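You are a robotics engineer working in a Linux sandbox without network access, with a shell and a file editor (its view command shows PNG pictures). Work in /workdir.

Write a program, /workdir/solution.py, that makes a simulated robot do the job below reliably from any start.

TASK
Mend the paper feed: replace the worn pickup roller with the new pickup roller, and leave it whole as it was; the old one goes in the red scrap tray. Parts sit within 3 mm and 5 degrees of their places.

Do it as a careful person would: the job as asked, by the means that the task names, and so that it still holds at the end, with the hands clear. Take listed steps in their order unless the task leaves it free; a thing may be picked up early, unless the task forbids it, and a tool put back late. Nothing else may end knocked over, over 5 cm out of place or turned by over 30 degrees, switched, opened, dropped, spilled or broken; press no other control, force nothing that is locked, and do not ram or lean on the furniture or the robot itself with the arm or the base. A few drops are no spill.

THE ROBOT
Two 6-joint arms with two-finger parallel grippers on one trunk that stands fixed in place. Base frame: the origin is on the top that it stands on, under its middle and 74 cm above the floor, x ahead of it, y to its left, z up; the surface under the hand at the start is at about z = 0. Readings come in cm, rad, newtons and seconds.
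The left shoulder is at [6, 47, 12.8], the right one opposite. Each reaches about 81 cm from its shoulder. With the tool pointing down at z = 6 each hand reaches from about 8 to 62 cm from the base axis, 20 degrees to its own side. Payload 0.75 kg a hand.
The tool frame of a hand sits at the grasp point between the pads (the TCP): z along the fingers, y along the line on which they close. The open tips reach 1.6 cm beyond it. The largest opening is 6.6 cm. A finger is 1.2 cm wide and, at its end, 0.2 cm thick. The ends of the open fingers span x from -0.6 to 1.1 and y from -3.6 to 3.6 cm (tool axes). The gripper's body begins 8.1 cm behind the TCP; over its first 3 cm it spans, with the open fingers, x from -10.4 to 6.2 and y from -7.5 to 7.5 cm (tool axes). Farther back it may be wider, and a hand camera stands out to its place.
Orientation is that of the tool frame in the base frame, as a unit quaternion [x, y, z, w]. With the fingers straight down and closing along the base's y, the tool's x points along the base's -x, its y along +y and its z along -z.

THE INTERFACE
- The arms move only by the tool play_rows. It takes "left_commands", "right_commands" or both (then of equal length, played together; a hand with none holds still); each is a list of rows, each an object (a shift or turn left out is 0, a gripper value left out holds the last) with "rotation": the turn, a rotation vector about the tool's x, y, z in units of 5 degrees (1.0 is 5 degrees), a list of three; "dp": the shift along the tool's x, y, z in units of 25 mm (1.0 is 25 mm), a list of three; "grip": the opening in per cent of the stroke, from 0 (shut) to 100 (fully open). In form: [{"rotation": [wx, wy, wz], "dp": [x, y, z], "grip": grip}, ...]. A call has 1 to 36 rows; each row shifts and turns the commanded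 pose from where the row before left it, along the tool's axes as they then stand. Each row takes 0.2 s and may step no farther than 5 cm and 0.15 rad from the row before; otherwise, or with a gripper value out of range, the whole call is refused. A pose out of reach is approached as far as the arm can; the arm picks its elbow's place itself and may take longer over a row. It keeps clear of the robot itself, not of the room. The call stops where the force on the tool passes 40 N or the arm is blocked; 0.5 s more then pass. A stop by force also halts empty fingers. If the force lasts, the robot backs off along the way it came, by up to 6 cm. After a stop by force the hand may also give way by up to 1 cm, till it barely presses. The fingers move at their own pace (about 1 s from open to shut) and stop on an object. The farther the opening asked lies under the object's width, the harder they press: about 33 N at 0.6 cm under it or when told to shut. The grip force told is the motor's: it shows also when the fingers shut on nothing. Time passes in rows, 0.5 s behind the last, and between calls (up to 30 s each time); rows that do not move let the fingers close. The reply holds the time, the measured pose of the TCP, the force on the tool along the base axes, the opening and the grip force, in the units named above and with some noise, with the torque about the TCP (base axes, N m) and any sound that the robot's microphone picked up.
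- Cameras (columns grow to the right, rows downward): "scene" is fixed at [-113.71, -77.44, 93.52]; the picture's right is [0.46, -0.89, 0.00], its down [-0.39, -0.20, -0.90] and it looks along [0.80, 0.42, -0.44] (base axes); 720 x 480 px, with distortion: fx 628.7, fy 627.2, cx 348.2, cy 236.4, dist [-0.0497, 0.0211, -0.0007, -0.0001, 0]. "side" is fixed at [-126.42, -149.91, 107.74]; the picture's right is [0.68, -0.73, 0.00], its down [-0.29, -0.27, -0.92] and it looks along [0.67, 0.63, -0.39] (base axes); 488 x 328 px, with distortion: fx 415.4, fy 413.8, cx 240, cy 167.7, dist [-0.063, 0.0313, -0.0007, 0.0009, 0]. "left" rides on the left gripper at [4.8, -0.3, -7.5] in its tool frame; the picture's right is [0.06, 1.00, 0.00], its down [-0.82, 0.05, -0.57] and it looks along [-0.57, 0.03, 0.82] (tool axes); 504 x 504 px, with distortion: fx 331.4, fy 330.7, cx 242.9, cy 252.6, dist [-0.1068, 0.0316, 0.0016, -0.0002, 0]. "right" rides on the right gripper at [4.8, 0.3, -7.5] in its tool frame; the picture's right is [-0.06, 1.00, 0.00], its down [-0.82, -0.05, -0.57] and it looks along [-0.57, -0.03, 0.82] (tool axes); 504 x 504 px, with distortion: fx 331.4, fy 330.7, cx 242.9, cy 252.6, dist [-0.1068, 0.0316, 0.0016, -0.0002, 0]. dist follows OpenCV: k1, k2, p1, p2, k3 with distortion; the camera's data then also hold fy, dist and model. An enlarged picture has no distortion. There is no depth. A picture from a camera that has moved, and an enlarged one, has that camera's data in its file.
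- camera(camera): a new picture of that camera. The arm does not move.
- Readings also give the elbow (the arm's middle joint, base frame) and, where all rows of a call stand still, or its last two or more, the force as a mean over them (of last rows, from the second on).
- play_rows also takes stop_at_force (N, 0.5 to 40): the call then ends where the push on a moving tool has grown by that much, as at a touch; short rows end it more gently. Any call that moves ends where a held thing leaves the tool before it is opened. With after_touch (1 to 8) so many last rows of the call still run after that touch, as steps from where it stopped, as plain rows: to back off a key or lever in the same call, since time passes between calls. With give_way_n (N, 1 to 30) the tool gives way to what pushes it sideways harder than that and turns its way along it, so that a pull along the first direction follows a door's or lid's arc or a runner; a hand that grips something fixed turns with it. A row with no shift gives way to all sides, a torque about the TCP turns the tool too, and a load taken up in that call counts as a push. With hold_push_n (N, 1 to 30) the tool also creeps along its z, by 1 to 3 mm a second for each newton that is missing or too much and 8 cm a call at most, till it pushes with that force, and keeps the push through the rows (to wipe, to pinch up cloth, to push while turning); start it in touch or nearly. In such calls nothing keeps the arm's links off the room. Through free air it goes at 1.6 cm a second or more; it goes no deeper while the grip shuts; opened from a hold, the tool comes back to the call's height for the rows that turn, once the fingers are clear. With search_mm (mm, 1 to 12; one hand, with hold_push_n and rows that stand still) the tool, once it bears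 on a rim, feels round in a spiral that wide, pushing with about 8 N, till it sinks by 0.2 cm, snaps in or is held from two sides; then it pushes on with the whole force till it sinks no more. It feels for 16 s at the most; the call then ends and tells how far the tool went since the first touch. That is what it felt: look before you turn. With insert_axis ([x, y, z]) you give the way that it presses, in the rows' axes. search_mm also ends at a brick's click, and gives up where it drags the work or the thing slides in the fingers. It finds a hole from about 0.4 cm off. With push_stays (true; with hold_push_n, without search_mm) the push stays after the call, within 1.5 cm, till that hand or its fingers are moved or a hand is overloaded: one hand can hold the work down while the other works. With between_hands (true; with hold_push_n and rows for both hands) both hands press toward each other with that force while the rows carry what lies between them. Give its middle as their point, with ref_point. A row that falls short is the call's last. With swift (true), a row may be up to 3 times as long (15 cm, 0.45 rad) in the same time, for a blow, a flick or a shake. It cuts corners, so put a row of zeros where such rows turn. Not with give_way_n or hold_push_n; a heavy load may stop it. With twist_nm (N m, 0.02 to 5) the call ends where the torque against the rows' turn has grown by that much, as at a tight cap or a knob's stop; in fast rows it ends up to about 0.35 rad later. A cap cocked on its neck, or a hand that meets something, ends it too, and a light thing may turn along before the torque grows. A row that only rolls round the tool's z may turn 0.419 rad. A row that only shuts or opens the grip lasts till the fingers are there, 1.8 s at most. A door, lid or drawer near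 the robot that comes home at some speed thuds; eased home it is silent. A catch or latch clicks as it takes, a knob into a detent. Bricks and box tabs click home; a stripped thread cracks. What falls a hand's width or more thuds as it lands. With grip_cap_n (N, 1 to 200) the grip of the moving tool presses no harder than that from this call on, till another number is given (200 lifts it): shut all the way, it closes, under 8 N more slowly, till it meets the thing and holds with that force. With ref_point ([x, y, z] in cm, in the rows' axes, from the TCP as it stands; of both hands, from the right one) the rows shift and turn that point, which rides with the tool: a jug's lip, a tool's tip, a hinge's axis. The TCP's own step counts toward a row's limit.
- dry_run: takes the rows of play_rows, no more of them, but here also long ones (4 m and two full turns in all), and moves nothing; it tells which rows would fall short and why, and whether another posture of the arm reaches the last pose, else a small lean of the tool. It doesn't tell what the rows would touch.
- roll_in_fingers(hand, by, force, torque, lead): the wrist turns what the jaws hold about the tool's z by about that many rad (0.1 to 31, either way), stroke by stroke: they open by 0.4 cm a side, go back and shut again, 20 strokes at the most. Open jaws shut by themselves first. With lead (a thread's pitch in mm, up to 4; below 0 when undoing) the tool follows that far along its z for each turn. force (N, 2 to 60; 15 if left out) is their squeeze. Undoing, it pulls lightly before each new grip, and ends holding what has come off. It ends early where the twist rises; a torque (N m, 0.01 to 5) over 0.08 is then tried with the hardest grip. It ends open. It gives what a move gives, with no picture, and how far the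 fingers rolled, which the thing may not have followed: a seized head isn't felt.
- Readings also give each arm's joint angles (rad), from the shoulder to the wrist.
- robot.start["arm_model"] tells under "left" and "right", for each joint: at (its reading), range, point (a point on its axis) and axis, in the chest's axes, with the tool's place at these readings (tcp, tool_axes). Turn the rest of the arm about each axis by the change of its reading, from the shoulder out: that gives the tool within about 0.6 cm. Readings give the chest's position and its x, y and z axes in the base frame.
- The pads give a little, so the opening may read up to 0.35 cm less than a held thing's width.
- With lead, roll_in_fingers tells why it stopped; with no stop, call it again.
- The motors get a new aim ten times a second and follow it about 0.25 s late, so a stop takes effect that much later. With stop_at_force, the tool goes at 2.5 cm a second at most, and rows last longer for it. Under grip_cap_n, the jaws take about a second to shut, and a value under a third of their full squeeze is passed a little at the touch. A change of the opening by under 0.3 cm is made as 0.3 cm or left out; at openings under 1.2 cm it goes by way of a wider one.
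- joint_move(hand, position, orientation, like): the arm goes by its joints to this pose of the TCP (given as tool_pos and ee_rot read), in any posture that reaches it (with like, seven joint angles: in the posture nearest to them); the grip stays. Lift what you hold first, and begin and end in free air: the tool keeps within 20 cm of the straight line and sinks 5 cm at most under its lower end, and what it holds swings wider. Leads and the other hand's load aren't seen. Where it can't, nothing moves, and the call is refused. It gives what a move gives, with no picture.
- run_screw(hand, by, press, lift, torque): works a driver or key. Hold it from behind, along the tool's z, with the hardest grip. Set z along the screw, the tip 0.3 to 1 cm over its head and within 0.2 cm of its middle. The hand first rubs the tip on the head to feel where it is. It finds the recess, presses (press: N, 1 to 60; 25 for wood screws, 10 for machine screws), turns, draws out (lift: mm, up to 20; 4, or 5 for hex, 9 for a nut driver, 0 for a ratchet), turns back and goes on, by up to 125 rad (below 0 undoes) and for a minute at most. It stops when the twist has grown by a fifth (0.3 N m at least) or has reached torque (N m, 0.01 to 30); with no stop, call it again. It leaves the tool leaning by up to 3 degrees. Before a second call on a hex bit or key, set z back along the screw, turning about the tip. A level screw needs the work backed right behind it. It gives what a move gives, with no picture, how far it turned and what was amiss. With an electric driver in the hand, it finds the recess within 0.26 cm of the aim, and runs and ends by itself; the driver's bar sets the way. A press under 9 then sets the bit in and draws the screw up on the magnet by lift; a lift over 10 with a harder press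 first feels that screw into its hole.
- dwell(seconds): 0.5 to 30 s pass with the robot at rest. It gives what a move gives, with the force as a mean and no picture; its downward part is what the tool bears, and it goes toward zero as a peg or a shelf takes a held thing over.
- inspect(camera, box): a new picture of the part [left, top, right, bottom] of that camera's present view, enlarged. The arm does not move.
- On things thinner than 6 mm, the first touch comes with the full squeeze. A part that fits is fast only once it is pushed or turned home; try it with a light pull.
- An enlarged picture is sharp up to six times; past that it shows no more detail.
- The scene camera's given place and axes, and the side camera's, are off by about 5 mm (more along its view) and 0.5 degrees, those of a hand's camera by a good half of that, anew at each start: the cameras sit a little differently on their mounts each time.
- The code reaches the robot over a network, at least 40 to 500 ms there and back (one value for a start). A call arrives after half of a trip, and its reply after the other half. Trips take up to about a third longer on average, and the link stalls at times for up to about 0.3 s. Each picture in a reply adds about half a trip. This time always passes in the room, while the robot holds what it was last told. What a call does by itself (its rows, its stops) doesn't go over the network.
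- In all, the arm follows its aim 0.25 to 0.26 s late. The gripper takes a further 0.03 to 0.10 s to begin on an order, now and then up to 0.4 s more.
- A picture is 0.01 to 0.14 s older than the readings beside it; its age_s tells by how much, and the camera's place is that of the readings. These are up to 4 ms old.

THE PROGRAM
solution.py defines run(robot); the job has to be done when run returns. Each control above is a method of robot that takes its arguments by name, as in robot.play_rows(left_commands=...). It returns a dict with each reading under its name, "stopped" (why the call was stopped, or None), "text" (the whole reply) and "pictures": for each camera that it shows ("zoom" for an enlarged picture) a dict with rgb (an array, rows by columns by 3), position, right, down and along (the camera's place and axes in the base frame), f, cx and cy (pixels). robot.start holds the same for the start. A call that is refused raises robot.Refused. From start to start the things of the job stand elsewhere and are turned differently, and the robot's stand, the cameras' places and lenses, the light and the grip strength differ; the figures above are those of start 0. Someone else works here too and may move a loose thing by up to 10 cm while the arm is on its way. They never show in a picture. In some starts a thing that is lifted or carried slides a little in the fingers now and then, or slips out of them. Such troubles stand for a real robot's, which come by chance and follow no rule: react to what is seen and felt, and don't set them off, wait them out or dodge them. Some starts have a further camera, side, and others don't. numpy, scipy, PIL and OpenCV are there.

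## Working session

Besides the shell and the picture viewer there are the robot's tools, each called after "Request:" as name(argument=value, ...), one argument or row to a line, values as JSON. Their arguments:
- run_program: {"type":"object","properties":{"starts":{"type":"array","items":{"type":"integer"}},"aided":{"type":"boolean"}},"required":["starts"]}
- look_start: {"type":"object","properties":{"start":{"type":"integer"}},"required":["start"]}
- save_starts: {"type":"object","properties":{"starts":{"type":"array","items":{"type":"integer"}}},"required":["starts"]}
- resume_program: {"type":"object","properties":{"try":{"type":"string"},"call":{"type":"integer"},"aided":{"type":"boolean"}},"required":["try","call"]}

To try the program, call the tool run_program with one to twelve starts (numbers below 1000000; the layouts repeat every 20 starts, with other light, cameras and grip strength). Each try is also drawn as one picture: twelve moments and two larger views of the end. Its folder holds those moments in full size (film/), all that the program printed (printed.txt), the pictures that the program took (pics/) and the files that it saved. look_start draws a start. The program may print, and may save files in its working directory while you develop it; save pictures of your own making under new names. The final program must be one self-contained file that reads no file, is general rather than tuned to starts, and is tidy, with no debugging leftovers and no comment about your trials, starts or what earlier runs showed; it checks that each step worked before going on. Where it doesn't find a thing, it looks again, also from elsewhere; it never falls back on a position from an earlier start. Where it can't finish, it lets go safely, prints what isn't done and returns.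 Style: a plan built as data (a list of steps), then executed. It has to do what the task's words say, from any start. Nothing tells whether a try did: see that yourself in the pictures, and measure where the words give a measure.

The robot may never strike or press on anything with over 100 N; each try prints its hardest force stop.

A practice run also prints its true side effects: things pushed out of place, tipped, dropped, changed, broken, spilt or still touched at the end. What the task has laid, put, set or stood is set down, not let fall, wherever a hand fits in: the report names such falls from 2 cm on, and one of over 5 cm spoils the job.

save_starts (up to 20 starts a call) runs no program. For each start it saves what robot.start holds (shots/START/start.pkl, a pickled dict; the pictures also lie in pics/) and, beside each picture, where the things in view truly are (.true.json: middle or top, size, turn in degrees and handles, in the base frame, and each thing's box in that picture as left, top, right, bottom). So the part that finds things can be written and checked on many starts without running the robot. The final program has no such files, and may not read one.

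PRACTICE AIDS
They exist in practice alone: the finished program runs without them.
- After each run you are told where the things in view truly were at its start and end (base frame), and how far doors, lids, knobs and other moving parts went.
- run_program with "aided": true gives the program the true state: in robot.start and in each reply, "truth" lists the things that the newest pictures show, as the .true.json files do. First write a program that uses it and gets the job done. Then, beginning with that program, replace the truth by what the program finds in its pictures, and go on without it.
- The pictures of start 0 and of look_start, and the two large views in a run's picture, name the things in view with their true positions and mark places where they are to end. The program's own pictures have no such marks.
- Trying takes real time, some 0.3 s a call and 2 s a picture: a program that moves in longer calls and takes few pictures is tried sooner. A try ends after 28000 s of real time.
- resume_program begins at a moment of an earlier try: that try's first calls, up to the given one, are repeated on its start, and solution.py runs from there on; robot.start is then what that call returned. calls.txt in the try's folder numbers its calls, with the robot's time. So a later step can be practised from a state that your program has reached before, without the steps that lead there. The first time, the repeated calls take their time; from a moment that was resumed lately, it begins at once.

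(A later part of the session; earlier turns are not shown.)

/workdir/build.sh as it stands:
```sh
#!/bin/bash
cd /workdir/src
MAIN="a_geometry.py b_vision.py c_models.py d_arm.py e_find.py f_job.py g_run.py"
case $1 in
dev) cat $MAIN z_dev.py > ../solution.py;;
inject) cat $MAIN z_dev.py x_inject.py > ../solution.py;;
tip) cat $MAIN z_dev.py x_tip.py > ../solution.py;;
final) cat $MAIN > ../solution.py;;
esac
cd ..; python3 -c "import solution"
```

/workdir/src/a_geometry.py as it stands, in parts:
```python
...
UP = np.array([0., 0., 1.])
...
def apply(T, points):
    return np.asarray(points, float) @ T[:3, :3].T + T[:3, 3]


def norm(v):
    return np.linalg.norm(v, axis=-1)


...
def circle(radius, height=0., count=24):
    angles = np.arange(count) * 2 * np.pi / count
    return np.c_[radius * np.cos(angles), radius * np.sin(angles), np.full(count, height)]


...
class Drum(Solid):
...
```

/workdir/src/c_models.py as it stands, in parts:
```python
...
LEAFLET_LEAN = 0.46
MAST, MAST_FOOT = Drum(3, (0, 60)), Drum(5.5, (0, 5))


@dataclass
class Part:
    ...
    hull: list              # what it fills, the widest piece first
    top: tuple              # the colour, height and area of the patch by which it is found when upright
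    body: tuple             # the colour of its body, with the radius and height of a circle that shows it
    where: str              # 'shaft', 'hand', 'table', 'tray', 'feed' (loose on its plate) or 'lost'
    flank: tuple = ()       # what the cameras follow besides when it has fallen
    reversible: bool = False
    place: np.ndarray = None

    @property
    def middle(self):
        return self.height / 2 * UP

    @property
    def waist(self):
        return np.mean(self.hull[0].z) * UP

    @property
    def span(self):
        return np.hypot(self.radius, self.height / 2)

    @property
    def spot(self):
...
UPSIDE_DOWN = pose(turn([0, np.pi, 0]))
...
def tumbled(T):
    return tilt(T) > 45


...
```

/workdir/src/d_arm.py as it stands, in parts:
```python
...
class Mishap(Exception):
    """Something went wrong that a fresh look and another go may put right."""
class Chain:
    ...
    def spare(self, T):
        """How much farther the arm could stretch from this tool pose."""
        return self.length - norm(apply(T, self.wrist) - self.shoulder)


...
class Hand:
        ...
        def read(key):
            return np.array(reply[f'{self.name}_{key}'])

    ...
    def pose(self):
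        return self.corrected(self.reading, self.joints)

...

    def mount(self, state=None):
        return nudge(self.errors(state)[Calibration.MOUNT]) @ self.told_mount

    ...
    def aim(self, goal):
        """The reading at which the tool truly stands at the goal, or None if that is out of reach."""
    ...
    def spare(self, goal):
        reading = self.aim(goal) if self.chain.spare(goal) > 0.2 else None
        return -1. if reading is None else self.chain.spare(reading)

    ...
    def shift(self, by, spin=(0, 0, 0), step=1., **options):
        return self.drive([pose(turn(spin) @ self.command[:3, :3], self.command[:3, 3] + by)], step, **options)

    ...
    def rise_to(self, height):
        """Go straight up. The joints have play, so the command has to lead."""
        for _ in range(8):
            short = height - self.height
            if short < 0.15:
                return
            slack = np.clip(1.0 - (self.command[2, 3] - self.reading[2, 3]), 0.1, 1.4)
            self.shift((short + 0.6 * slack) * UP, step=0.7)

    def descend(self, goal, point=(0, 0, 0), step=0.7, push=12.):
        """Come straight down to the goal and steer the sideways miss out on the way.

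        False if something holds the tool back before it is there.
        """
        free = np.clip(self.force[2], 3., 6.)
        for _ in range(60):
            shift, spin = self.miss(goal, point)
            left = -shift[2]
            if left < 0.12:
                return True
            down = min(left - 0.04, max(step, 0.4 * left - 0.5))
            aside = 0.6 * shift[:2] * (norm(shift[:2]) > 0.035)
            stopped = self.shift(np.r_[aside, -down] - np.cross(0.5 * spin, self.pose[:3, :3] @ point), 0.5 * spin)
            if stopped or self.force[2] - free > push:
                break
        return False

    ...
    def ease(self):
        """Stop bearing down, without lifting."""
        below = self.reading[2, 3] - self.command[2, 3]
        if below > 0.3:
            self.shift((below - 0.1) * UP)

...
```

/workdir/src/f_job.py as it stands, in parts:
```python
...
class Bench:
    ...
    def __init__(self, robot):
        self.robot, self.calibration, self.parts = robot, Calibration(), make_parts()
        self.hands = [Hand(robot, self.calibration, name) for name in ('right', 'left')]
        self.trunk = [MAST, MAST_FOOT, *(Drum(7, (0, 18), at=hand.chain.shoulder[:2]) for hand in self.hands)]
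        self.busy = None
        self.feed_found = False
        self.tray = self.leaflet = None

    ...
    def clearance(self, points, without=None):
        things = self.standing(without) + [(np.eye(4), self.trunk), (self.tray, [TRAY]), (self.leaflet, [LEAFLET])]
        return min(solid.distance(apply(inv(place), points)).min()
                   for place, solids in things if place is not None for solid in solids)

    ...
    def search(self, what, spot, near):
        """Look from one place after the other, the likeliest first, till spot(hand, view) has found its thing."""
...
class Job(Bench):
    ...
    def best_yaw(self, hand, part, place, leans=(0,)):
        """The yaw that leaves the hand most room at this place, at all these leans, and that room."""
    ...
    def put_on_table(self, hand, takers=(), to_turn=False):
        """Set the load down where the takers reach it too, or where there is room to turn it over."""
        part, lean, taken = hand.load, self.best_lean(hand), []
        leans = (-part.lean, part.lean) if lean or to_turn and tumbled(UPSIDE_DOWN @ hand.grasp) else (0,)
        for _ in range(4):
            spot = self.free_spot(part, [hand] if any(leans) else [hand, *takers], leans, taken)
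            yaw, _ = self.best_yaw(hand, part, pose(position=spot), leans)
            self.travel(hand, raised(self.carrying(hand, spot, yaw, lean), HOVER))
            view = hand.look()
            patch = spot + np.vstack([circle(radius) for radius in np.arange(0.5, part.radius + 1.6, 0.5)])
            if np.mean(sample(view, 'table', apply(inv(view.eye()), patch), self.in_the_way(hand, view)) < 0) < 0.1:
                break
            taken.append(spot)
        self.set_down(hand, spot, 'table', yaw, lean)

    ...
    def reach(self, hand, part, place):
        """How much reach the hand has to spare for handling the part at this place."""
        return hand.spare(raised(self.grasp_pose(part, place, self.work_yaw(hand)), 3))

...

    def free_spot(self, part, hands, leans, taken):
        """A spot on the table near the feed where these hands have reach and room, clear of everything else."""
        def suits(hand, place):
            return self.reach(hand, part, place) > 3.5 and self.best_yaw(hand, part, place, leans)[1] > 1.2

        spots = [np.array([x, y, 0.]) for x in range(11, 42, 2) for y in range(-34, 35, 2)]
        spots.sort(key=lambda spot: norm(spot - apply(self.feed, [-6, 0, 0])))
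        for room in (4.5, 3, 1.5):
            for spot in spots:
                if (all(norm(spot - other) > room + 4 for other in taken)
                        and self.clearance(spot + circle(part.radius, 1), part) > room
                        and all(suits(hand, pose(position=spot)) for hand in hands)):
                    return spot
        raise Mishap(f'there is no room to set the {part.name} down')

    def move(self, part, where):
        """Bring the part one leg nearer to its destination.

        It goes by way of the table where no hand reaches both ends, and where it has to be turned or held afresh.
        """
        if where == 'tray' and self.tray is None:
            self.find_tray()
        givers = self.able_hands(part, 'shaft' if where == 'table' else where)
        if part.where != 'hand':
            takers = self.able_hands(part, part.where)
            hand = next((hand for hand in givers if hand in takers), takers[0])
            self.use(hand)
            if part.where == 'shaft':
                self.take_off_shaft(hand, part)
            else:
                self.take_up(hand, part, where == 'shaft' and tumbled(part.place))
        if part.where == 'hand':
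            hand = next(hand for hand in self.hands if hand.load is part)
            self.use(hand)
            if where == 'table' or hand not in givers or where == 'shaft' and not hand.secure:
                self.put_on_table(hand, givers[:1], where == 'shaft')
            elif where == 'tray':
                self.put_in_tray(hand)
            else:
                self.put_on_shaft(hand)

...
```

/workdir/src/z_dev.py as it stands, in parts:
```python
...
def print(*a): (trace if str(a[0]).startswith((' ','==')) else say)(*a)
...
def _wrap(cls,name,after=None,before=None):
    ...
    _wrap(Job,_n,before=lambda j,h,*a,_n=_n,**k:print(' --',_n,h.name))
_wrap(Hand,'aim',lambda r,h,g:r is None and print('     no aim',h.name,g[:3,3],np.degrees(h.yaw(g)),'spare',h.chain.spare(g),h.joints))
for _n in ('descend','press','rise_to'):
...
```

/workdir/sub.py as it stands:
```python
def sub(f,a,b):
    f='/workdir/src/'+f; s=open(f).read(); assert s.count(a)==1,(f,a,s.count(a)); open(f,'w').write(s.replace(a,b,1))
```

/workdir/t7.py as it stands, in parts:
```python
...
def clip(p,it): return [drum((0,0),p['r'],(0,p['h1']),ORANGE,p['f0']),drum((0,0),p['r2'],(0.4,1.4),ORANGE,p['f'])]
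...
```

View /workdir/runs/022_start12/film.png

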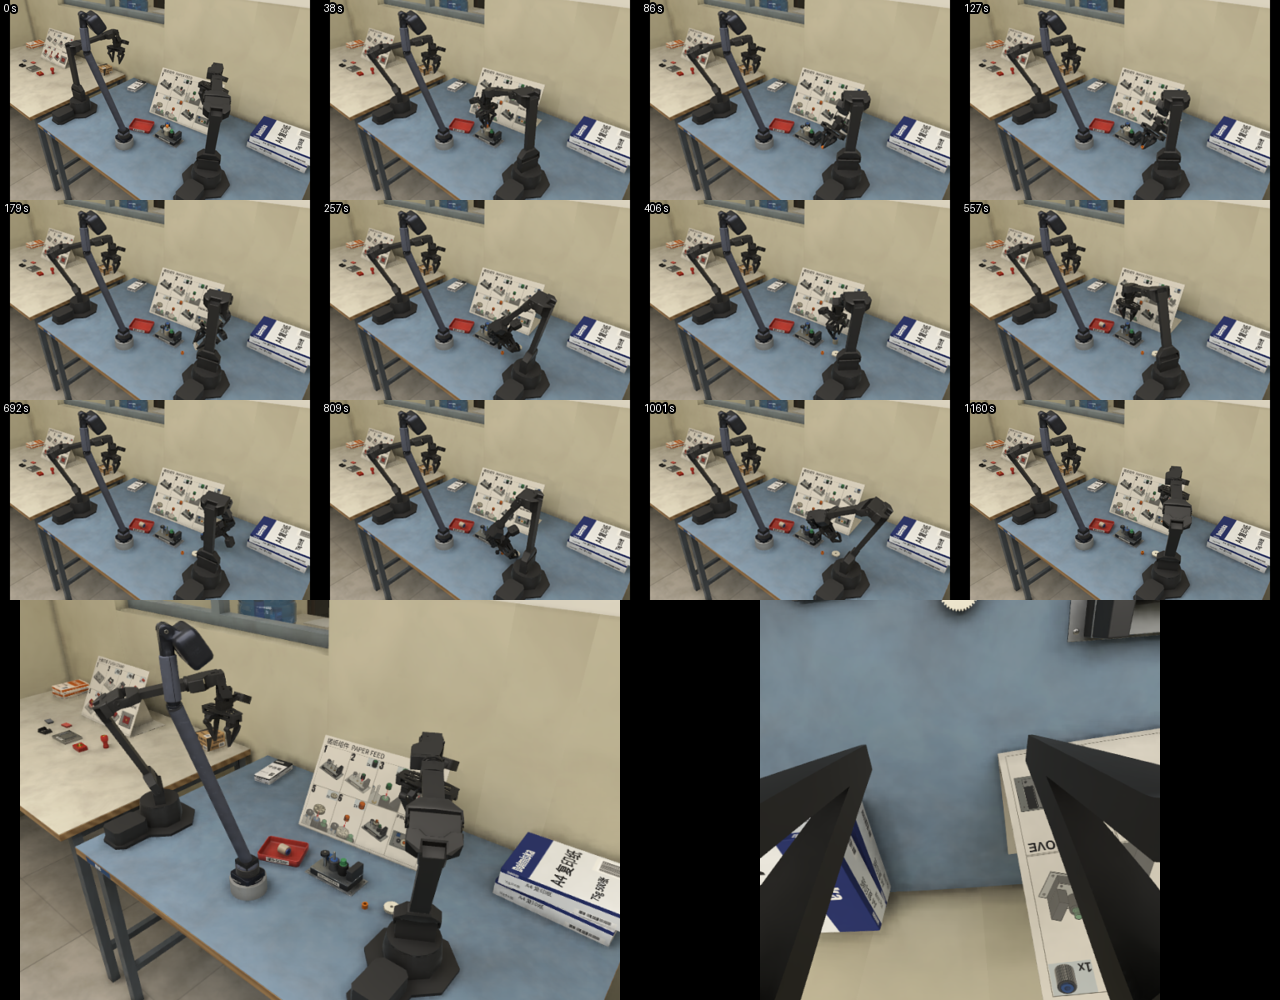

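```bash
cd /workdir && cat > /tmp/p5.py <<'EOF'
from sub import sub
sub('c_models.py', "MAST, MAST_FOOT = Drum(3, (0, 60)), Drum(5.5, (0, 5))\n", """MAST, MAST_FOOT = Drum(3, (0, 60)), Drum(5.5, (0, 5))
ARM_BASE = [(9.5, (0, 18)), (12.5, (0, 3))]     # radii and heights round each shoulder
""")
sub('f_job.py', "*(Drum(7, (0, 18), at=hand.chain.shoulder[:2]) for hand in self.hands)]", "*(Drum(*size, at=hand.chain.shoulder[:2]) for hand in self.hands for size in ARM_BASE)]")
sub('d_arm.py', "if stopped or self.force[2] - free > push:\n                break\n        return False", "if stopped or self.force[2] - free > push or self.lag > 1.8:\n                break\n        return False")
sub('d_arm.py', """    def mount(self, state=None):""", """    @property
    def lag(self):
        \"\"\"How far the tool stands above its command.\"\"\"
        return self.reading[2, 3] - self.command[2, 3]

    def mount(self, state=None):""")
sub('d_arm.py', "np.clip(1.0 - (self.command[2, 3] - self.reading[2, 3]), 0.1, 1.4)", "np.clip(1.0 + self.lag, 0.1, 1.4)")
sub('d_arm.py', """        below = self.reading[2, 3] - self.command[2, 3]
        if below > 0.3:
            self.shift((below - 0.1) * UP)""", """        if self.lag > 0.3:
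            self.shift((self.lag - 0.1) * UP)""")
a=open('src/f_job.py').read(); i=a.index("    def free_spot("); j=a.index("    def move(")
sub('f_job.py', a[i:j], """    def free_spot(self, part, hands, leans, taken):
        \"\"\"A clear spot on the table near the feed where these hands have reach and room, and the first one's yaw there.

        Where room is short, the first of the leans has to do.
        \"\"\"
        spots = [np.array([x, y, 0.]) for x in range(11, 42, 2) for y in range(-34, 35, 2)]
        spots.sort(key=lambda spot: norm(spot - apply(self.feed, [-6, 0, 0])))
        for gap, leans in ((4.5, leans), (3, leans), (1.5, leans), (1.5, leans[:1])):
            for spot in spots:
                place = pose(position=spot)
                if (all(norm(spot - other) > gap + 4 for other in taken)
                        and self.clearance(spot + circle(part.radius, 1), part) > gap
                        and all(self.reach(hand, part, place) > 3.5 for hand in hands)):
                    yaws, rooms = zip(*(self.best_yaw(hand, part, place, leans) for hand in hands))
                    if min(rooms) > 1.2:
                        return spot, yaws[0]
        raise Mishap(f'there is no room to set the {part.name} down')

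""")
sub('f_job.py', """        leans = (-part.lean, part.lean) if lean or to_turn and tumbled(UPSIDE_DOWN @ hand.grasp) else (0,)
""", """        leans = (lean, -part.lean, part.lean) if to_turn and (lean or tumbled(UPSIDE_DOWN @ hand.grasp)) else (lean,)
""")
sub('f_job.py', """            spot = self.free_spot(part, [hand] if any(leans) else [hand, *takers], leans, taken)
            yaw, _ = self.best_yaw(hand, part, pose(position=spot), leans)
""", """            spot, yaw = self.free_spot(part, [hand] if any(leans) else [hand, *takers], leans, taken)
""")
sub('z_dev.py', "_wrap(Hand,'aim',lambda r,h,g:r is None and print(", "_wrap(Hand,'go',before=lambda h,*G,**k:[h.aim(g) is None and print(")
sub('z_dev.py', "'spare',h.chain.spare(g),h.joints))", "'spare',h.chain.spare(g),h.joints) for g in G])")
EOF
PYTHONPATH=. python3 /tmp/p5.py; grep -h "lag \[" runs/017_*/trace.txt | python3 -c "
import sys,re
v=[float(re.search(r'lag \[([^]]*)\]',l).group(1).split()[2]) for l in sys.stdin]
import numpy as np; print(len(v),np.sort(v)[-12:])"; ./build.sh inject
```

```text
3206 [1.33 1.34 1.39 1.39 1.44 1.47 1.48 1.53 1.57 1.6  1.62 1.75]
```

Request:
run_program(
  starts=[0,1,2,3,4,5,6,7,8,9,10,11],
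  aided=true,
)

```text
start 0: the program ran to its end; ended at 375 s after 352 calls; force stops 0; side effects: none; picture: runs/023_start0/film.png
truly, at the start (base frame, cm): brake roller middle [29.0, -12.6, 4.4], turned -90.0 degrees; new pickup roller middle [13.6, -7.1, 1.7], turned 142.0 degrees; feed gear middle [29.0, -9.4, 6.9], turned -90.0 degrees; green shaft clip middle [29.0, -12.5, 6.9], turned -90.0 degrees; orange shaft clip middle [29.0, -9.4, 8.5], turned -90.0 degrees; worn pickup roller middle [29.0, -9.4, 4.4], turned -90.0 degrees; red scrap tray top [28.7, 12.8, 0.4], turned -77.0 degrees; scrap tray middle [28.7, 12.8, 1.2], turned -77.0 degrees; leaflet middle [55.6, -18.9, 13.3], turned -98.0 degrees
truly, at the end (base frame, cm): brake roller middle [29.0, -12.6, 4.4], turned -90.0 degrees; new pickup roller middle [29.0, -9.4, 4.4], turned 143.0 degrees; feed gear middle [29.0, -9.4, 6.9], turned -90.0 degrees; green shaft clip middle [29.0, -12.5, 6.9], turned -90.0 degrees; orange shaft clip middle [29.0, -9.4, 8.5], turned -90.0 degrees; worn pickup roller middle [28.8, 13.0, 2.1], turned 89.0 degrees; red scrap tray top [28.8, 12.7, 0.4], turned -77.0 degrees; scrap tray middle [28.8, 12.7, 1.2], turned -77.0 degrees; leaflet middle [55.6, -18.9, 13.3], turned -98.0 degrees
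#161 INJECT worn roller row 0 at [-0.31 22.58  0.55] 
#352 The paper feed is mended. 
#352 cpu 25.250945098

start 1: the program ran to its end; ended at 493 s after 355 calls; force stops 0; side effects: none; picture: runs/023_start1/film.png
truly, at the start (base frame, cm): brake roller middle [34.0, 2.4, 4.4], turned -90.0 degrees; new pickup roller middle [25.2, -2.1, 1.7], turned 131.0 degrees; feed gear middle [34.0, 5.6, 6.9], turned -90.0 degrees; green shaft clip middle [34.0, 2.4, 6.9], turned -90.0 degrees; orange shaft clip middle [34.0, 5.6, 8.5], turned -90.0 degrees; worn pickup roller middle [34.0, 5.6, 4.4], turned -90.0 degrees; red scrap tray top [30.3, 27.2, 0.4], turned -63.0 degrees; scrap tray middle [30.3, 27.2, 1.2], turned -63.0 degrees; leaflet middle [58.4, 13.3, 13.3], turned -78.0 degrees
truly, at the end (base frame, cm): brake roller middle [34.0, 2.4, 4.4], turned -90.0 degrees; new pickup roller middle [34.0, 5.6, 4.4], turned 131.0 degrees; feed gear middle [34.0, 5.6, 6.9], turned -90.0 degrees; green shaft clip middle [34.0, 2.4, 6.9], turned -90.0 degrees; orange shaft clip middle [34.0, 5.6, 8.5], turned -34.0 degrees; worn pickup roller middle [30.0, 27.1, 1.9], turned 179.0 degrees; red scrap tray top [30.3, 27.2, 0.4], turned -63.0 degrees; scrap tray middle [30.3, 27.2, 1.2], turned -63.0 degrees; leaflet middle [58.4, 13.3, 13.3], turned -78.0 degrees
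#113 INJECT worn roller row 0 at [-0.96  6.16  9.52] 
#114 put the worn roller in the scrap tray: the worn roller has slipped out of the fingers 
#165 INJECT worn roller row 1 at [-3.75 23.36  1.96] 
#355 The paper feed is mended. 
#355 cpu 33.887869094

start 2: the program ran to its end; ended at 300 s after 225 calls; force stops 0; side effects: pf worn on the floor; pf worn was dropped, not set down; picture: runs/023_start2/film.png
truly, at the start (base frame, cm): brake roller middle [29.0, -12.6, 4.4], turned -90.0 degrees; new pickup roller middle [31.7, -24.4, 1.7], turned -90.0 degrees; feed gear middle [29.0, -9.4, 6.9], turned -90.0 degrees; green shaft clip middle [29.0, -12.6, 6.9], turned -90.0 degrees; orange shaft clip middle [29.0, -9.4, 8.5], turned -90.0 degrees; worn pickup roller middle [29.0, -9.4, 4.4], turned -90.0 degrees; red scrap tray top [26.8, 7.7, 0.4], turned -64.0 degrees; scrap tray middle [26.8, 7.7, 1.2], turned -64.0 degrees; leaflet middle [57.2, -12.7, 13.3], turned -76.0 degrees
truly, at the end (base frame, cm): brake roller middle [29.0, -12.6, 4.4], turned -90.0 degrees; new pickup roller middle [31.7, -24.4, 1.7], turned -90.0 degrees; feed gear middle [18.4, -2.1, 0.8], turned -90.0 degrees; green shaft clip middle [29.0, -12.6, 6.9], turned -90.0 degrees; orange shaft clip middle [18.4, -10.0, 0.7], turned -91.0 degrees; red scrap tray top [26.8, 7.7, 0.4], turned -64.0 degrees; scrap tray middle [26.8, 7.7, 1.2], turned -64.0 degrees; leaflet middle [57.2, -12.7, 13.3], turned -76.0 degrees
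#94 INJECT worn roller row 12 at [-0.11 -0.13  9.38] 
#95 put the worn roller in the scrap tray: the worn roller has slipped out of the fingers 
#117 INJECT worn roller row 0 at [-5.76  0.06  9.63] 
#118 put the worn roller in the scrap tray: the worn roller has slipped out of the fingers 
#173 put the worn roller in the scrap tray: the worn roller is not where it was 
#223 put the worn roller in the scrap tray: the worn roller is nowhere to be seen 
#224 put the worn roller in the scrap tray: the left hand cannot reach its goal 
#225 Not done: put the worn roller in the scrap tray; fit the new roller; put the gear back; put the clip back and press it home; take the hands away. 
#225 cpu 36.416246193

start 3: the program ran to its end; ended at 684 s after 643 calls; force stops 0; side effects: none; picture: runs/023_start3/film.png
truly, at the start (base frame, cm): brake roller middle [24.0, -7.6, 4.4], turned -90.0 degrees; new pickup roller middle [24.2, 7.2, 1.7], turned 108.0 degrees; feed gear middle [24.0, -4.4, 6.9], turned -90.0 degrees; green shaft clip middle [24.0, -7.6, 6.9], turned -90.0 degrees; orange shaft clip middle [24.0, -4.4, 8.5], turned -90.0 degrees; worn pickup roller middle [24.0, -4.4, 4.4], turned -90.0 degrees; red scrap tray top [12.9, 17.5, 0.4], turned -123.0 degrees; leaflet middle [43.3, 1.7, 13.3], turned -89.0 degrees; scrap tray middle [12.9, 17.5, 1.2], turned -123.0 degrees
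truly, at the end (base frame, cm): brake roller middle [24.0, -7.6, 4.4], turned -90.0 degrees; new pickup roller middle [24.0, -4.4, 4.4], turned 36.0 degrees; feed gear middle [24.0, -4.4, 6.9], turned -90.0 degrees; green shaft clip middle [24.0, -7.6, 6.9], turned -90.0 degrees; orange shaft clip middle [24.0, -4.4, 8.5], turned -113.0 degrees; worn pickup roller middle [13.0, 17.5, 2.1], turned -90.0 degrees; red scrap tray top [12.9, 17.5, 0.4], turned -123.0 degrees; scrap tray middle [12.9, 17.5, 1.2], turned -123.0 degrees; leaflet middle [43.3, 1.7, 13.3], turned -89.0 degrees; ream of copy paper middle [55.8, -57.3, 7.5], turned 2.0 degrees
#153 INJECT worn roller row 1 at [-11.5   21.9    3.43] 
#154 put the worn roller in the scrap tray: the worn roller has slipped out of the fingers 
#230 INJECT new roller row 1 at [ 0.04  0.07 10.  ] 
#231 fit the new roller: the new roller has slipped out of the fingers 
#310 INJECT new roller row 0 at [ 1.37 17.94  3.27] 
#311 fit the new roller: the new roller has slipped out of the fingers 
#387 INJECT new roller row 5 at [-8.02  4.04  7.34] 
#388 fit the new roller: the new roller has slipped out of the fingers 
#643 The paper feed is mended. 
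#643 cpu 70.564862687

start 4: the program ran to its end; ended at 494 s after 447 calls; force stops 0; side effects: none; picture: runs/023_start4/film.png
truly, at the start (base frame, cm): brake roller middle [34.0, -7.6, 4.4], turned -90.0 degrees; new pickup roller middle [38.9, -20.3, 1.7], turned -172.0 degrees; feed gear middle [34.0, -4.4, 6.9], turned -90.0 degrees; green shaft clip middle [34.0, -7.6, 6.9], turned -90.0 degrees; orange shaft clip middle [34.0, -4.4, 8.5], turned -90.0 degrees; worn pickup roller middle [34.0, -4.4, 4.4], turned -90.0 degrees; red scrap tray top [29.7, 14.9, 0.4], turned -63.0 degrees; scrap tray middle [29.7, 14.9, 1.2], turned -63.0 degrees; leaflet middle [60.7, 6.5, 13.3], turned -77.0 degrees
truly, at the end (base frame, cm): brake roller middle [34.0, -7.6, 4.4], turned -90.0 degrees; new pickup roller middle [34.0, -4.4, 4.4], turned -169.0 degrees; feed gear middle [34.0, -4.4, 6.9], turned -63.0 degrees; green shaft clip middle [34.0, -7.6, 6.9], turned -90.0 degrees; orange shaft clip middle [34.0, -4.4, 8.5], turned -89.0 degrees; worn pickup roller middle [29.5, 15.1, 2.1], turned -90.0 degrees; red scrap tray top [29.7, 14.9, 0.4], turned -63.0 degrees; scrap tray middle [29.7, 14.9, 1.2], turned -63.0 degrees
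#67 INJECT gear row 2 at [-5.68 -4.05  7.68] 
#68 take the gear off: the gear has slipped out of the fingers 
#188 INJECT new roller row 3 at [ 1.86 -7.35  9.76] 
#189 fit the new roller: the new roller has slipped out of the fingers 
#218 INJECT new roller row 1 at [ 1.85 -7.35  9.69] 
#219 fit the new roller: the new roller has slipped out of the fingers 
#345 INJECT clip row 0 at [-9.53  0.25  2.34] 
#346 put the clip back and press it home: the clip has slipped out of the fingers 
#368 put the clip back and press it home: something is in the way of the clip 
#447 The paper feed is mended. 
#447 cpu 42.356935033

start 5: the program ran to its end; ended at 345 s after 341 calls; force stops 0; side effects: none; picture: runs/023_start5/film.png
truly, at the start (base frame, cm): brake roller middle [29.0, -12.6, 4.4], turned -90.0 degrees; new pickup roller middle [29.5, -24.3, 1.7], turned 106.0 degrees; feed gear middle [29.0, -9.4, 6.9], turned -90.0 degrees; green shaft clip middle [29.0, -12.5, 6.9], turned -90.0 degrees; orange shaft clip middle [29.0, -9.4, 8.5], turned -90.0 degrees; worn pickup roller middle [29.0, -9.4, 4.4], turned -90.0 degrees; red scrap tray top [27.9, 7.9, 0.4], turned -78.0 degrees; scrap tray middle [27.9, 7.9, 1.2], turned -78.0 degrees; leaflet middle [55.6, -12.9, 13.3], turned -76.0 degrees
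truly, at the end (base frame, cm): brake roller middle [29.0, -12.6, 4.4], turned -90.0 degrees; new pickup roller middle [29.0, -9.4, 4.4], turned 106.0 degrees; feed gear middle [29.0, -9.4, 6.9], turned -91.0 degrees; green shaft clip middle [29.0, -12.5, 6.9], turned -90.0 degrees; orange shaft clip middle [29.0, -9.4, 8.5], turned -91.0 degrees; worn pickup roller middle [27.8, 8.5, 2.1], turned -120.0 degrees; red scrap tray top [27.9, 8.1, 0.4], turned -78.0 degrees; scrap tray middle [27.9, 8.1, 1.2], turned -78.0 degrees; leaflet middle [55.6, -12.9, 13.3], turned -76.0 degrees
#341 The paper feed is mended. 
#341 cpu 23.34808079

start 6: the program ran to its end; ended at 513 s after 491 calls; force stops 0; side effects: none; picture: runs/023_start6/film.png
truly, at the start (base frame, cm): brake roller middle [29.0, -7.6, 4.4], turned -90.0 degrees; new pickup roller middle [17.7, -9.2, 1.7], turned 48.0 degrees; feed gear middle [29.0, -4.4, 6.9], turned -90.0 degrees; green shaft clip middle [29.0, -7.6, 6.9], turned -90.0 degrees; orange shaft clip middle [29.0, -4.4, 8.5], turned -90.0 degrees; worn pickup roller middle [29.0, -4.4, 4.4], turned -90.0 degrees; red scrap tray top [26.6, 19.8, 0.4], turned -98.0 degrees; scrap tray middle [26.6, 19.8, 1.2], turned -98.0 degrees; leaflet middle [53.8, -10.1, 13.3], turned -101.0 degrees
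truly, at the end (base frame, cm): brake roller middle [29.0, -7.6, 4.4], turned -90.0 degrees; new pickup roller middle [29.0, -4.4, 4.4], turned 48.0 degrees; feed gear middle [29.0, -4.4, 6.9], turned -93.0 degrees; green shaft clip middle [29.0, -7.6, 6.9], turned -90.0 degrees; orange shaft clip middle [29.0, -4.4, 8.5], turned -43.0 degrees; worn pickup roller middle [26.9, 20.8, 2.1], turned 85.0 degrees; red scrap tray top [26.5, 20.0, 0.4], turned -98.0 degrees; scrap tray middle [26.5, 20.0, 1.2], turned -98.0 degrees; leaflet middle [53.8, -10.1, 13.3], turned -101.0 degrees
#75 INJECT gear row 0 at [-10.27  10.5    2.76] 
#76 take the gear off: the gear has slipped out of the fingers 
#292 INJECT clip row 5 at [ 0.18 -0.22 11.48] 
#293 put the clip back and press it home: the clip has slipped out of the fingers 
#491 The paper feed is mended. 
#491 cpu 53.926346404

start 7: the program ran to its end; ended at 374 s after 343 calls; force stops 0; side effects: none; picture: runs/023_start7/film.png
truly, at the start (base frame, cm): brake roller middle [29.0, -7.6, 4.4], turned -90.0 degrees; new pickup roller middle [27.3, -27.5, 1.7], turned -159.0 degrees; feed gear middle [29.0, -4.4, 6.9], turned -90.0 degrees; green shaft clip middle [29.0, -7.6, 6.9], turned -90.0 degrees; orange shaft clip middle [29.0, -4.4, 8.5], turned -90.0 degrees; worn pickup roller middle [29.0, -4.4, 4.4], turned -90.0 degrees; red scrap tray top [33.7, 14.2, 0.4], turned -70.0 degrees; scrap tray middle [33.7, 14.2, 1.2], turned -70.0 degrees; leaflet middle [56.9, -15.7, 13.3], turned -91.0 degrees
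truly, at the end (base frame, cm): brake roller middle [29.0, -7.6, 4.4], turned -90.0 degrees; new pickup roller middle [29.0, -4.4, 4.4], turned -168.0 degrees; feed gear middle [29.0, -4.4, 6.9], turned -95.0 degrees; green shaft clip middle [29.0, -7.6, 6.9], turned -90.0 degrees; orange shaft clip middle [29.0, -4.4, 8.5], turned -91.0 degrees; worn pickup roller middle [33.7, 14.7, 2.1], turned -91.0 degrees; red scrap tray top [33.6, 14.3, 0.4], turned -70.0 degrees; scrap tray middle [33.6, 14.3, 1.2], turned -70.0 degrees; leaflet middle [56.9, -15.7, 13.3], turned -91.0 degrees
#66 INJECT gear row 8 at [-10.43  -7.8    4.04] 
#67 take the gear off: the gear has slipped out of the fingers 
#188 INJECT new roller row 0 at [-0.12  0.03  9.08] 
#189 fit the new roller: the new roller has slipped out of the fingers 
#218 INJECT gear row 0 at [-6.08 -4.73  7.16] 
#219 put the gear back: the gear has slipped out of the fingers 
#343 The paper feed is mended. 
#343 cpu 37.114650754

start 8: the program ran to its end; ended at 349 s after 322 calls; force stops 0; side effects: none; picture: runs/023_start8/film.png
truly, at the start (base frame, cm): brake roller middle [34.0, -12.6, 4.4], turned -90.0 degrees; new pickup roller middle [30.6, -25.7, 1.7], turned -30.0 degrees; feed gear middle [34.0, -9.4, 6.9], turned -90.0 degrees; green shaft clip middle [34.0, -12.6, 6.9], turned -90.0 degrees; orange shaft clip middle [34.0, -9.4, 8.5], turned -90.0 degrees; worn pickup roller middle [34.0, -9.4, 4.4], turned -90.0 degrees; red scrap tray top [34.5, 18.1, 0.4], turned -90.0 degrees; scrap tray middle [34.5, 18.1, 1.2], turned -90.0 degrees; leaflet middle [62.7, -0.4, 13.3], turned -95.0 degrees
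truly, at the end (base frame, cm): brake roller middle [34.0, -12.6, 4.4], turned -90.0 degrees; new pickup roller middle [34.0, -9.4, 4.4], turned -34.0 degrees; feed gear middle [34.0, -9.4, 6.9], turned -90.0 degrees; green shaft clip middle [34.0, -12.6, 6.9], turned -90.0 degrees; orange shaft clip middle [34.0, -9.4, 8.5], turned -91.0 degrees; worn pickup roller middle [34.4, 17.9, 2.1], turned -93.0 degrees; red scrap tray top [34.5, 18.0, 0.4], turned -90.0 degrees; scrap tray middle [34.5, 18.0, 1.2], turned -90.0 degrees
#158 INJECT worn roller row 0 at [ 0.09 27.53  1.35] 
#201 INJECT new roller row 0 at [0.01 0.01 8.97] 
#202 fit the new roller: the new roller has slipped out of the fingers 
#243 INJECT gear row 1 at [ 0.   -0.    8.43] 
#244 put the gear back: the gear has slipped out of the fingers 
#322 The paper feed is mended. 
#322 cpu 25.353059413

start 9: the program ran to its end; ended at 182 s after 121 calls; force stops 0; side effects: pf gear on the floor; picture: runs/023_start9/film.png
truly, at the start (base frame, cm): brake roller middle [29.0, -17.6, 4.4], turned -90.0 degrees; new pickup roller middle [35.7, -28.7, 1.7], turned -13.0 degrees; feed gear middle [29.0, -14.4, 6.9], turned -90.0 degrees; green shaft clip middle [29.0, -17.5, 6.9], turned -90.0 degrees; orange shaft clip middle [29.0, -14.4, 8.5], turned -90.0 degrees; worn pickup roller middle [29.0, -14.4, 4.4], turned -90.0 degrees; red scrap tray top [27.6, 13.6, 0.4], turned -124.0 degrees; box of gel pens middle [63.0, 41.0, 1.3], turned -82.0 degrees; leaflet middle [60.8, -12.9, 13.3], turned -88.0 degrees; ream of copy paper middle [60.8, -67.3, 7.5], turned 2.0 degrees; ream of copy paper middle [61.0, -67.0, 2.5], turned -2.0 degrees; scrap tray middle [27.6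, 13.6, 1.2], turned -124.0 degrees
truly, at the end (base frame, cm): brake roller middle [29.0, -17.6, 4.4], turned -90.0 degrees; new pickup roller middle [35.7, -28.7, 1.7], turned -13.0 degrees; feed gear middle [-41.3, -32.8, -73.2], turned 37.0 degrees; green shaft clip middle [29.0, -17.6, 6.9], turned -90.0 degrees; orange shaft clip middle [18.7, -13.9, 0.7], turned -90.0 degrees; worn pickup roller middle [29.0, -14.4, 4.4], turned -90.0 degrees; red scrap tray top [27.6, 13.6, 0.4], turned -124.0 degrees; scrap tray middle [27.6, 13.6, 1.2], turned -124.0 degrees; leaflet middle [60.8, -12.9, 13.3], turned -88.0 degrees
#65 INJECT gear row 2 at [-0.21 -0.35 10.2 ] 
#66 take the gear off: the gear has slipped out of the fingers 
#117 take the gear off: the gear is nowhere to be seen 
#118 take the gear off: the left hand cannot reach its goal 
#119 take the gear off: the left hand cannot reach its goal 
#120 take the gear off: the left hand cannot reach its goal 
#121 Not done: take the gear off; put the worn roller in the scrap tray; fit the new roller; put the gear back; put the clip back and press it home; take the hands away. 
#121 cpu 20.089996573

start 10: the program ran to its end; ended at 375 s after 307 calls; force stops 0; side effects: none; picture: runs/023_start10/film.png
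truly, at the start (base frame, cm): brake roller middle [24.0, -2.6, 4.4], turned -90.0 degrees; new pickup roller middle [30.9, -2.2, 1.7], turned 136.0 degrees; feed gear middle [24.0, 0.6, 6.9], turned -90.0 degrees; green shaft clip middle [24.0, -2.6, 6.9], turned -90.0 degrees; orange shaft clip middle [24.0, 0.6, 8.5], turned -90.0 degrees; worn pickup roller middle [24.0, 0.6, 4.4], turned -90.0 degrees; red scrap tray top [13.4, 21.8, 0.4], turned -105.0 degrees; leaflet middle [46.9, 9.5, 13.3], turned -97.0 degrees; scrap tray middle [13.4, 21.8, 1.2], turned -105.0 degrees
truly, at the end (base frame, cm): brake roller middle [24.0, -2.6, 4.4], turned -90.0 degrees; new pickup roller middle [24.0, 0.6, 4.4], turned 135.0 degrees; feed gear middle [24.0, 0.6, 6.9], turned -88.0 degrees; green shaft clip middle [24.0, -2.6, 6.9], turned -90.0 degrees; orange shaft clip middle [24.0, 0.6, 8.5], turned -90.0 degrees; worn pickup roller middle [13.5, 21.7, 2.1], turned -88.0 degrees; red scrap tray top [13.4, 21.8, 0.4], turned -105.0 degrees; scrap tray middle [13.4, 21.8, 1.2], turned -105.0 degrees; leaflet middle [46.9, 9.5, 13.3], turned -97.0 degrees; ream of copy paper middle [55.8, -52.3, 7.5], turned 2.0 degrees; ream of copy paper middle [56.0, -52.0, 2.5], turned -2.0 degrees
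#307 The paper feed is mended. 
#307 cpu 22.961928219

start 11: the program ran to its end; ended at 469 s after 346 calls; force stops 0; side effects: none; picture: runs/023_start11/film.png
truly, at the start (base frame, cm): brake roller middle [19.0, -17.6, 4.4], turned -90.0 degrees; new pickup roller middle [12.2, -31.8, 1.7], turned -113.0 degrees; feed gear middle [19.0, -14.4, 6.9], turned -90.0 degrees; green shaft clip middle [19.0, -17.6, 6.9], turned -90.0 degrees; orange shaft clip middle [19.0, -14.4, 8.5], turned -90.0 degrees; worn pickup roller middle [19.0, -14.4, 4.4], turned -90.0 degrees; red scrap tray top [18.8, 5.8, 0.4], turned -77.0 degrees; box of gel pens middle [53.0, 41.0, 1.3], turned -82.0 degrees; leaflet middle [47.8, -6.5, 13.3], turned -80.0 degrees; ream of copy paper middle [50.8, -67.3, 7.5], turned 2.0 degrees; box of label rolls middle [55.0, 80.0, 3.1], turned -97.0 degrees
truly, at the end (base frame, cm): brake roller middle [19.0, -17.6, 4.4], turned -90.0 degrees; new pickup roller middle [19.0, -14.4, 4.4], turned -114.0 degrees; feed gear middle [19.0, -14.4, 6.9], turned -92.0 degrees; green shaft clip middle [19.0, -17.6, 6.9], turned -90.0 degrees; orange shaft clip middle [19.0, -14.4, 8.5], turned -90.0 degrees; worn pickup roller middle [18.7, 5.9, 2.1], turned -78.0 degrees; red scrap tray top [18.8, 5.9, 0.4], turned -77.0 degrees; box of gel pens middle [53.0, 41.0, 1.3], turned -82.0 degrees; scrap tray middle [18.8, 5.9, 1.2], turned -77.0 degrees; leaflet middle [47.8, -6.5, 13.3], turned -80.0 degrees; ream of copy paper middle [50.8, -67.3, 7.5], turned 2.0 degrees
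#64 INJECT gear row 1 at [12.38 -0.18  3.08] 
#65 take the gear off: the gear has slipped out of the fingers 
#115 fit the new roller: the new roller is not where it was 
#195 INJECT gear row 0 at [10.95 -0.28  3.47] 
#196 put the gear back: the gear has slipped out of the fingers 
#224 INJECT gear row 0 at [10.44 -0.86  4.25] 
#225 put the gear back: the gear has slipped out of the fingers 
#346 The paper feed is mended. 
#346 cpu 41.269162619
```

```bash
cd /workdir && f(){ awk "/#$2 /,/#$3 /" runs/$1/trace.txt | grep -vE "fit .* share 0\.[0-6]|chi" | cut -c1-190 | sed -E 's/moved \[[^]]*\] \[[^]]*\] //' | head -$4; }; f 023_start2 118 174 1000 | grep -E "SAY| -- |fit worn|grasp" | awk '!s[substr($0,1,12)]++ || /--|SAY/' | head -40; echo; tail -22 runs/023_start9/trace.txt | grep -v "fit " | cut -c1-190; echo; f 023_start4 352 368 30
```

```text
 -- travel left
  #114 174.1 l n23 [ 3.88 42.59 31.  ]  lag [-0.11  0.1   0.01] F [-3.7  2.7 -2.8] w 6.6   
 -- travel left
  #116 176.9 l n9 [-9.92 44.25 31.11]  lag [ 0.09 -0.24  0.12] F [ 1.9 -3.2  2.8] w 6.6   
SAY take the gear off: the gear is nowhere to be seen
  #118 177.9 l n1 [-9.93 44.26 31.11]  lag [ 0.08 -0.23  0.11] F [ 2.7 -3.8  2. ] w 6.6   
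 -- travel left
     no aim left [ 29.01 -14.76  13.  ] -49.89589426943137 spare -8.328838228048582 [ 0.95 -0.43  1.71 -0.03  1.83  0.93]
SAY take the gear off: the left hand cannot reach its goal
  #119 179.1 l n1 [-9.94 44.27 31.1 ]  lag [ 0.07 -0.22  0.1 ] F [ 2.7 -2.4  2.8] w 6.6   
 -- travel left
     no aim left [ 29.01 -14.76  13.  ] -49.89589426943137 spare -8.328838228048582 [ 0.95 -0.43  1.71 -0.03  1.83  0.93]
SAY take the gear off: the left hand cannot reach its goal
  #120 180.2 l n1 [-9.94 44.28 31.09]  lag [ 0.07 -0.21  0.09] F [ 1.6 -3.   1.3] w 6.6   
 -- travel left
     no aim left [ 29.01 -14.76  13.  ] -49.89589426943137 spare -8.328838228048582 [ 0.95 -0.43  1.71 -0.03  1.83  0.93]
SAY take the gear off: the left hand cannot reach its goal
======= let go safely
 -- travel left
  #121 182.2 l n5 [-4.08 49.49 26.22]  lag [-0.06 -0.    0.23] F [ 1.1 -1.3  1.4] w 6.6   
SAY cpu 20.089996573

  #352 394.2 r n5 [-9.76 -5.75 11.83]  lag [-0.17 -0.01  0.69] F [3.  5.5 0. ] w 6.56   
  #353 fit clip share 1.00 world [24.5  -3.92  0.54] tilt 0.0 head -86 n 78 true [24.5, -4.2, 0.7] tilt 0 yaw -90.0
  #353 fit clip share 0.74 world [24.52 -4.13  0.81] tilt 90.0 head -6 n 98 true [24.5, -4.2, 0.7] tilt 0 yaw -90.0
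  #353 fit clip share 0.71 world [24.41 -4.07  0.81] tilt 90.0 head 67 n 130 true [24.5, -4.2, 0.7] tilt 0 yaw -90.0
  #353 fit clip share 0.74 world [24.46 -4.11  0.82] tilt 90.0 head 179 n 96 true [24.5, -4.2, 0.7] tilt 0 yaw -90.0
  #353 fit clip share 0.75 world [24.49 -4.1   0.78] tilt 90.0 head -112 n 91 true [24.5, -4.2, 0.7] tilt 0 yaw -90.0
  #353 fit clip share 0.86 world [24.52 -4.09  0.77] tilt 90.0 head -86 n 90 true [24.5, -4.2, 0.7] tilt 0 yaw -90.0
  #353 fit clip share 0.71 world [24.5  -4.1   0.78] tilt 90.0 head -68 n 91 true [24.5, -4.2, 0.7] tilt 0 yaw -90.0
  #353 fit clip share 0.73 world [24.42 -4.14  0.79] tilt 90.0 head -25 n 95 true [24.5, -4.2, 0.7] tilt 0 yaw -90.0
  #354 fit clip share 1.00 world [24.47 -4.09  0.8 ] tilt 0.0 head 172 n 78 true [24.5, -4.2, 0.7] tilt 0 yaw -90.0
 -- take_up right
  #355 398.0 r n1 [-9.76 -5.77 11.84]  lag [-0.18 -0.03  0.7 ] F [1.9 5.1 0.3] w 3.37   
 -- travel right
  #356 399.7 r n5 [-9.56  0.58  7.54]  lag [-0.02 -0.02  1.37] F [-1.3 -2.1  1.5] w 3.37   
  #357 fit clip share 1.00 world [24.44 -4.09  0.71] tilt 0.0 head -21 n 67 true [24.5, -4.2, 0.7] tilt 0 yaw -90.0
  #358 fit clip share 1.00 world [24.42 -4.11  0.8 ] tilt 0.0 head -32 n 67 true [24.5, -4.2, 0.7] tilt 0 yaw -90.0
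  - descend
  #359 401.2 r n1 [-9.51  0.7   6.63]  lag [0.03 0.1  1.4 ] F [-1.4 -4.   1.4] w 3.37   
  #360 402.0 r n1 [-9.51  0.74  6.22]  lag [0.07 0.22 1.69] F [-0.1  0.   2.6] w 3.37   
  #361 402.9 r n1 [-9.56  0.61  5.55]  lag [0.06 0.19 1.72] F [1.1 1.2 3.2] w 3.37   
  #362 403.7 r n1 [-9.61  0.58  4.66]  lag [0.02 0.18 1.54] F [-0.6 -1.6  2. ] w 3.37   
  #363 404.6 r n1 [-9.56  0.68  4.09]  lag [0.07 0.28 1.64] F [ 0.  -0.4  2.5] w 3.37   
  #364 405.5 r n1 [-9.59  0.68  3.95]  lag [0.05 0.35 1.59] F [ 0.  -0.6  3.1] w 3.37   
  #365 fit clip share 1.00 world [24.46 -4.1   0.7 ] tilt 0.0 head -17 n 70 true [24.5, -4.2, 0.7] tilt 0 yaw -90.0
  #366 fit clip share 1.00 world [24.45 -4.12  0.76] tilt 0.0 head 23 n 70 true [24.5, -4.2, 0.7] tilt 0 yaw -90.0
  - descend
  #367 407.0 r n1 [-9.58  0.72  3.36]  lag [0.05 0.45 1.7 ] F [0.3 0.1 2.9] w 3.37   
  #368 407.9 r n1 [-9.6   0.64  2.77]  lag [0.01 0.46 1.81] F [ 1.5 -0.2  1.9] w 3.37   
```

```bash
cd /workdir && f(){ awk "/#$2 /,/#$3 /" runs/$1/trace.txt | grep -vE "fit .* share 0\.[0-5]|chi" | cut -c1-190 | sed -E 's/moved \[[^]]*\] \[[^]]*\] //' | head -$4; }; f 023_start2 119 175 1000 | grep -E "SAY| -- |fit worn|grasp" | awk '!s[substr($0,1,12)]++ || /--|SAY/' | head -50
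```

```text
 -- travel right
 -- travel right
  #130 fit worn roller share 1.00 world [ 47.4  -10.23   1.51] tilt 90.0 head 104 n 48 true [-134.4, 15.4, -72.5] tilt 90 yaw -2.0
 -- travel right
 -- travel right
 -- travel right
 -- travel right
 -- travel right
 -- travel right
 -- calibrate left
 -- travel left
 -- travel left
 -- travel left
 -- travel left
 -- travel left
  #159 fit worn roller share 0.78 world [ 30.46 -10.41   3.84] tilt 90.0 head 87 n 89 true [-134.4, 15.4, -72.5] tilt 90 yaw -2.0
 -- travel left
 -- travel right
  #163 fit worn roller share 0.70 world [ 48.15 -12.22   1.52] tilt 90.0 head 104 n 76 true [-134.4, 15.4, -72.5] tilt 90 yaw -2.0
 -- take_up right
 -- travel right
SAY put the worn roller in the scrap tray: the worn roller is not where it was
```

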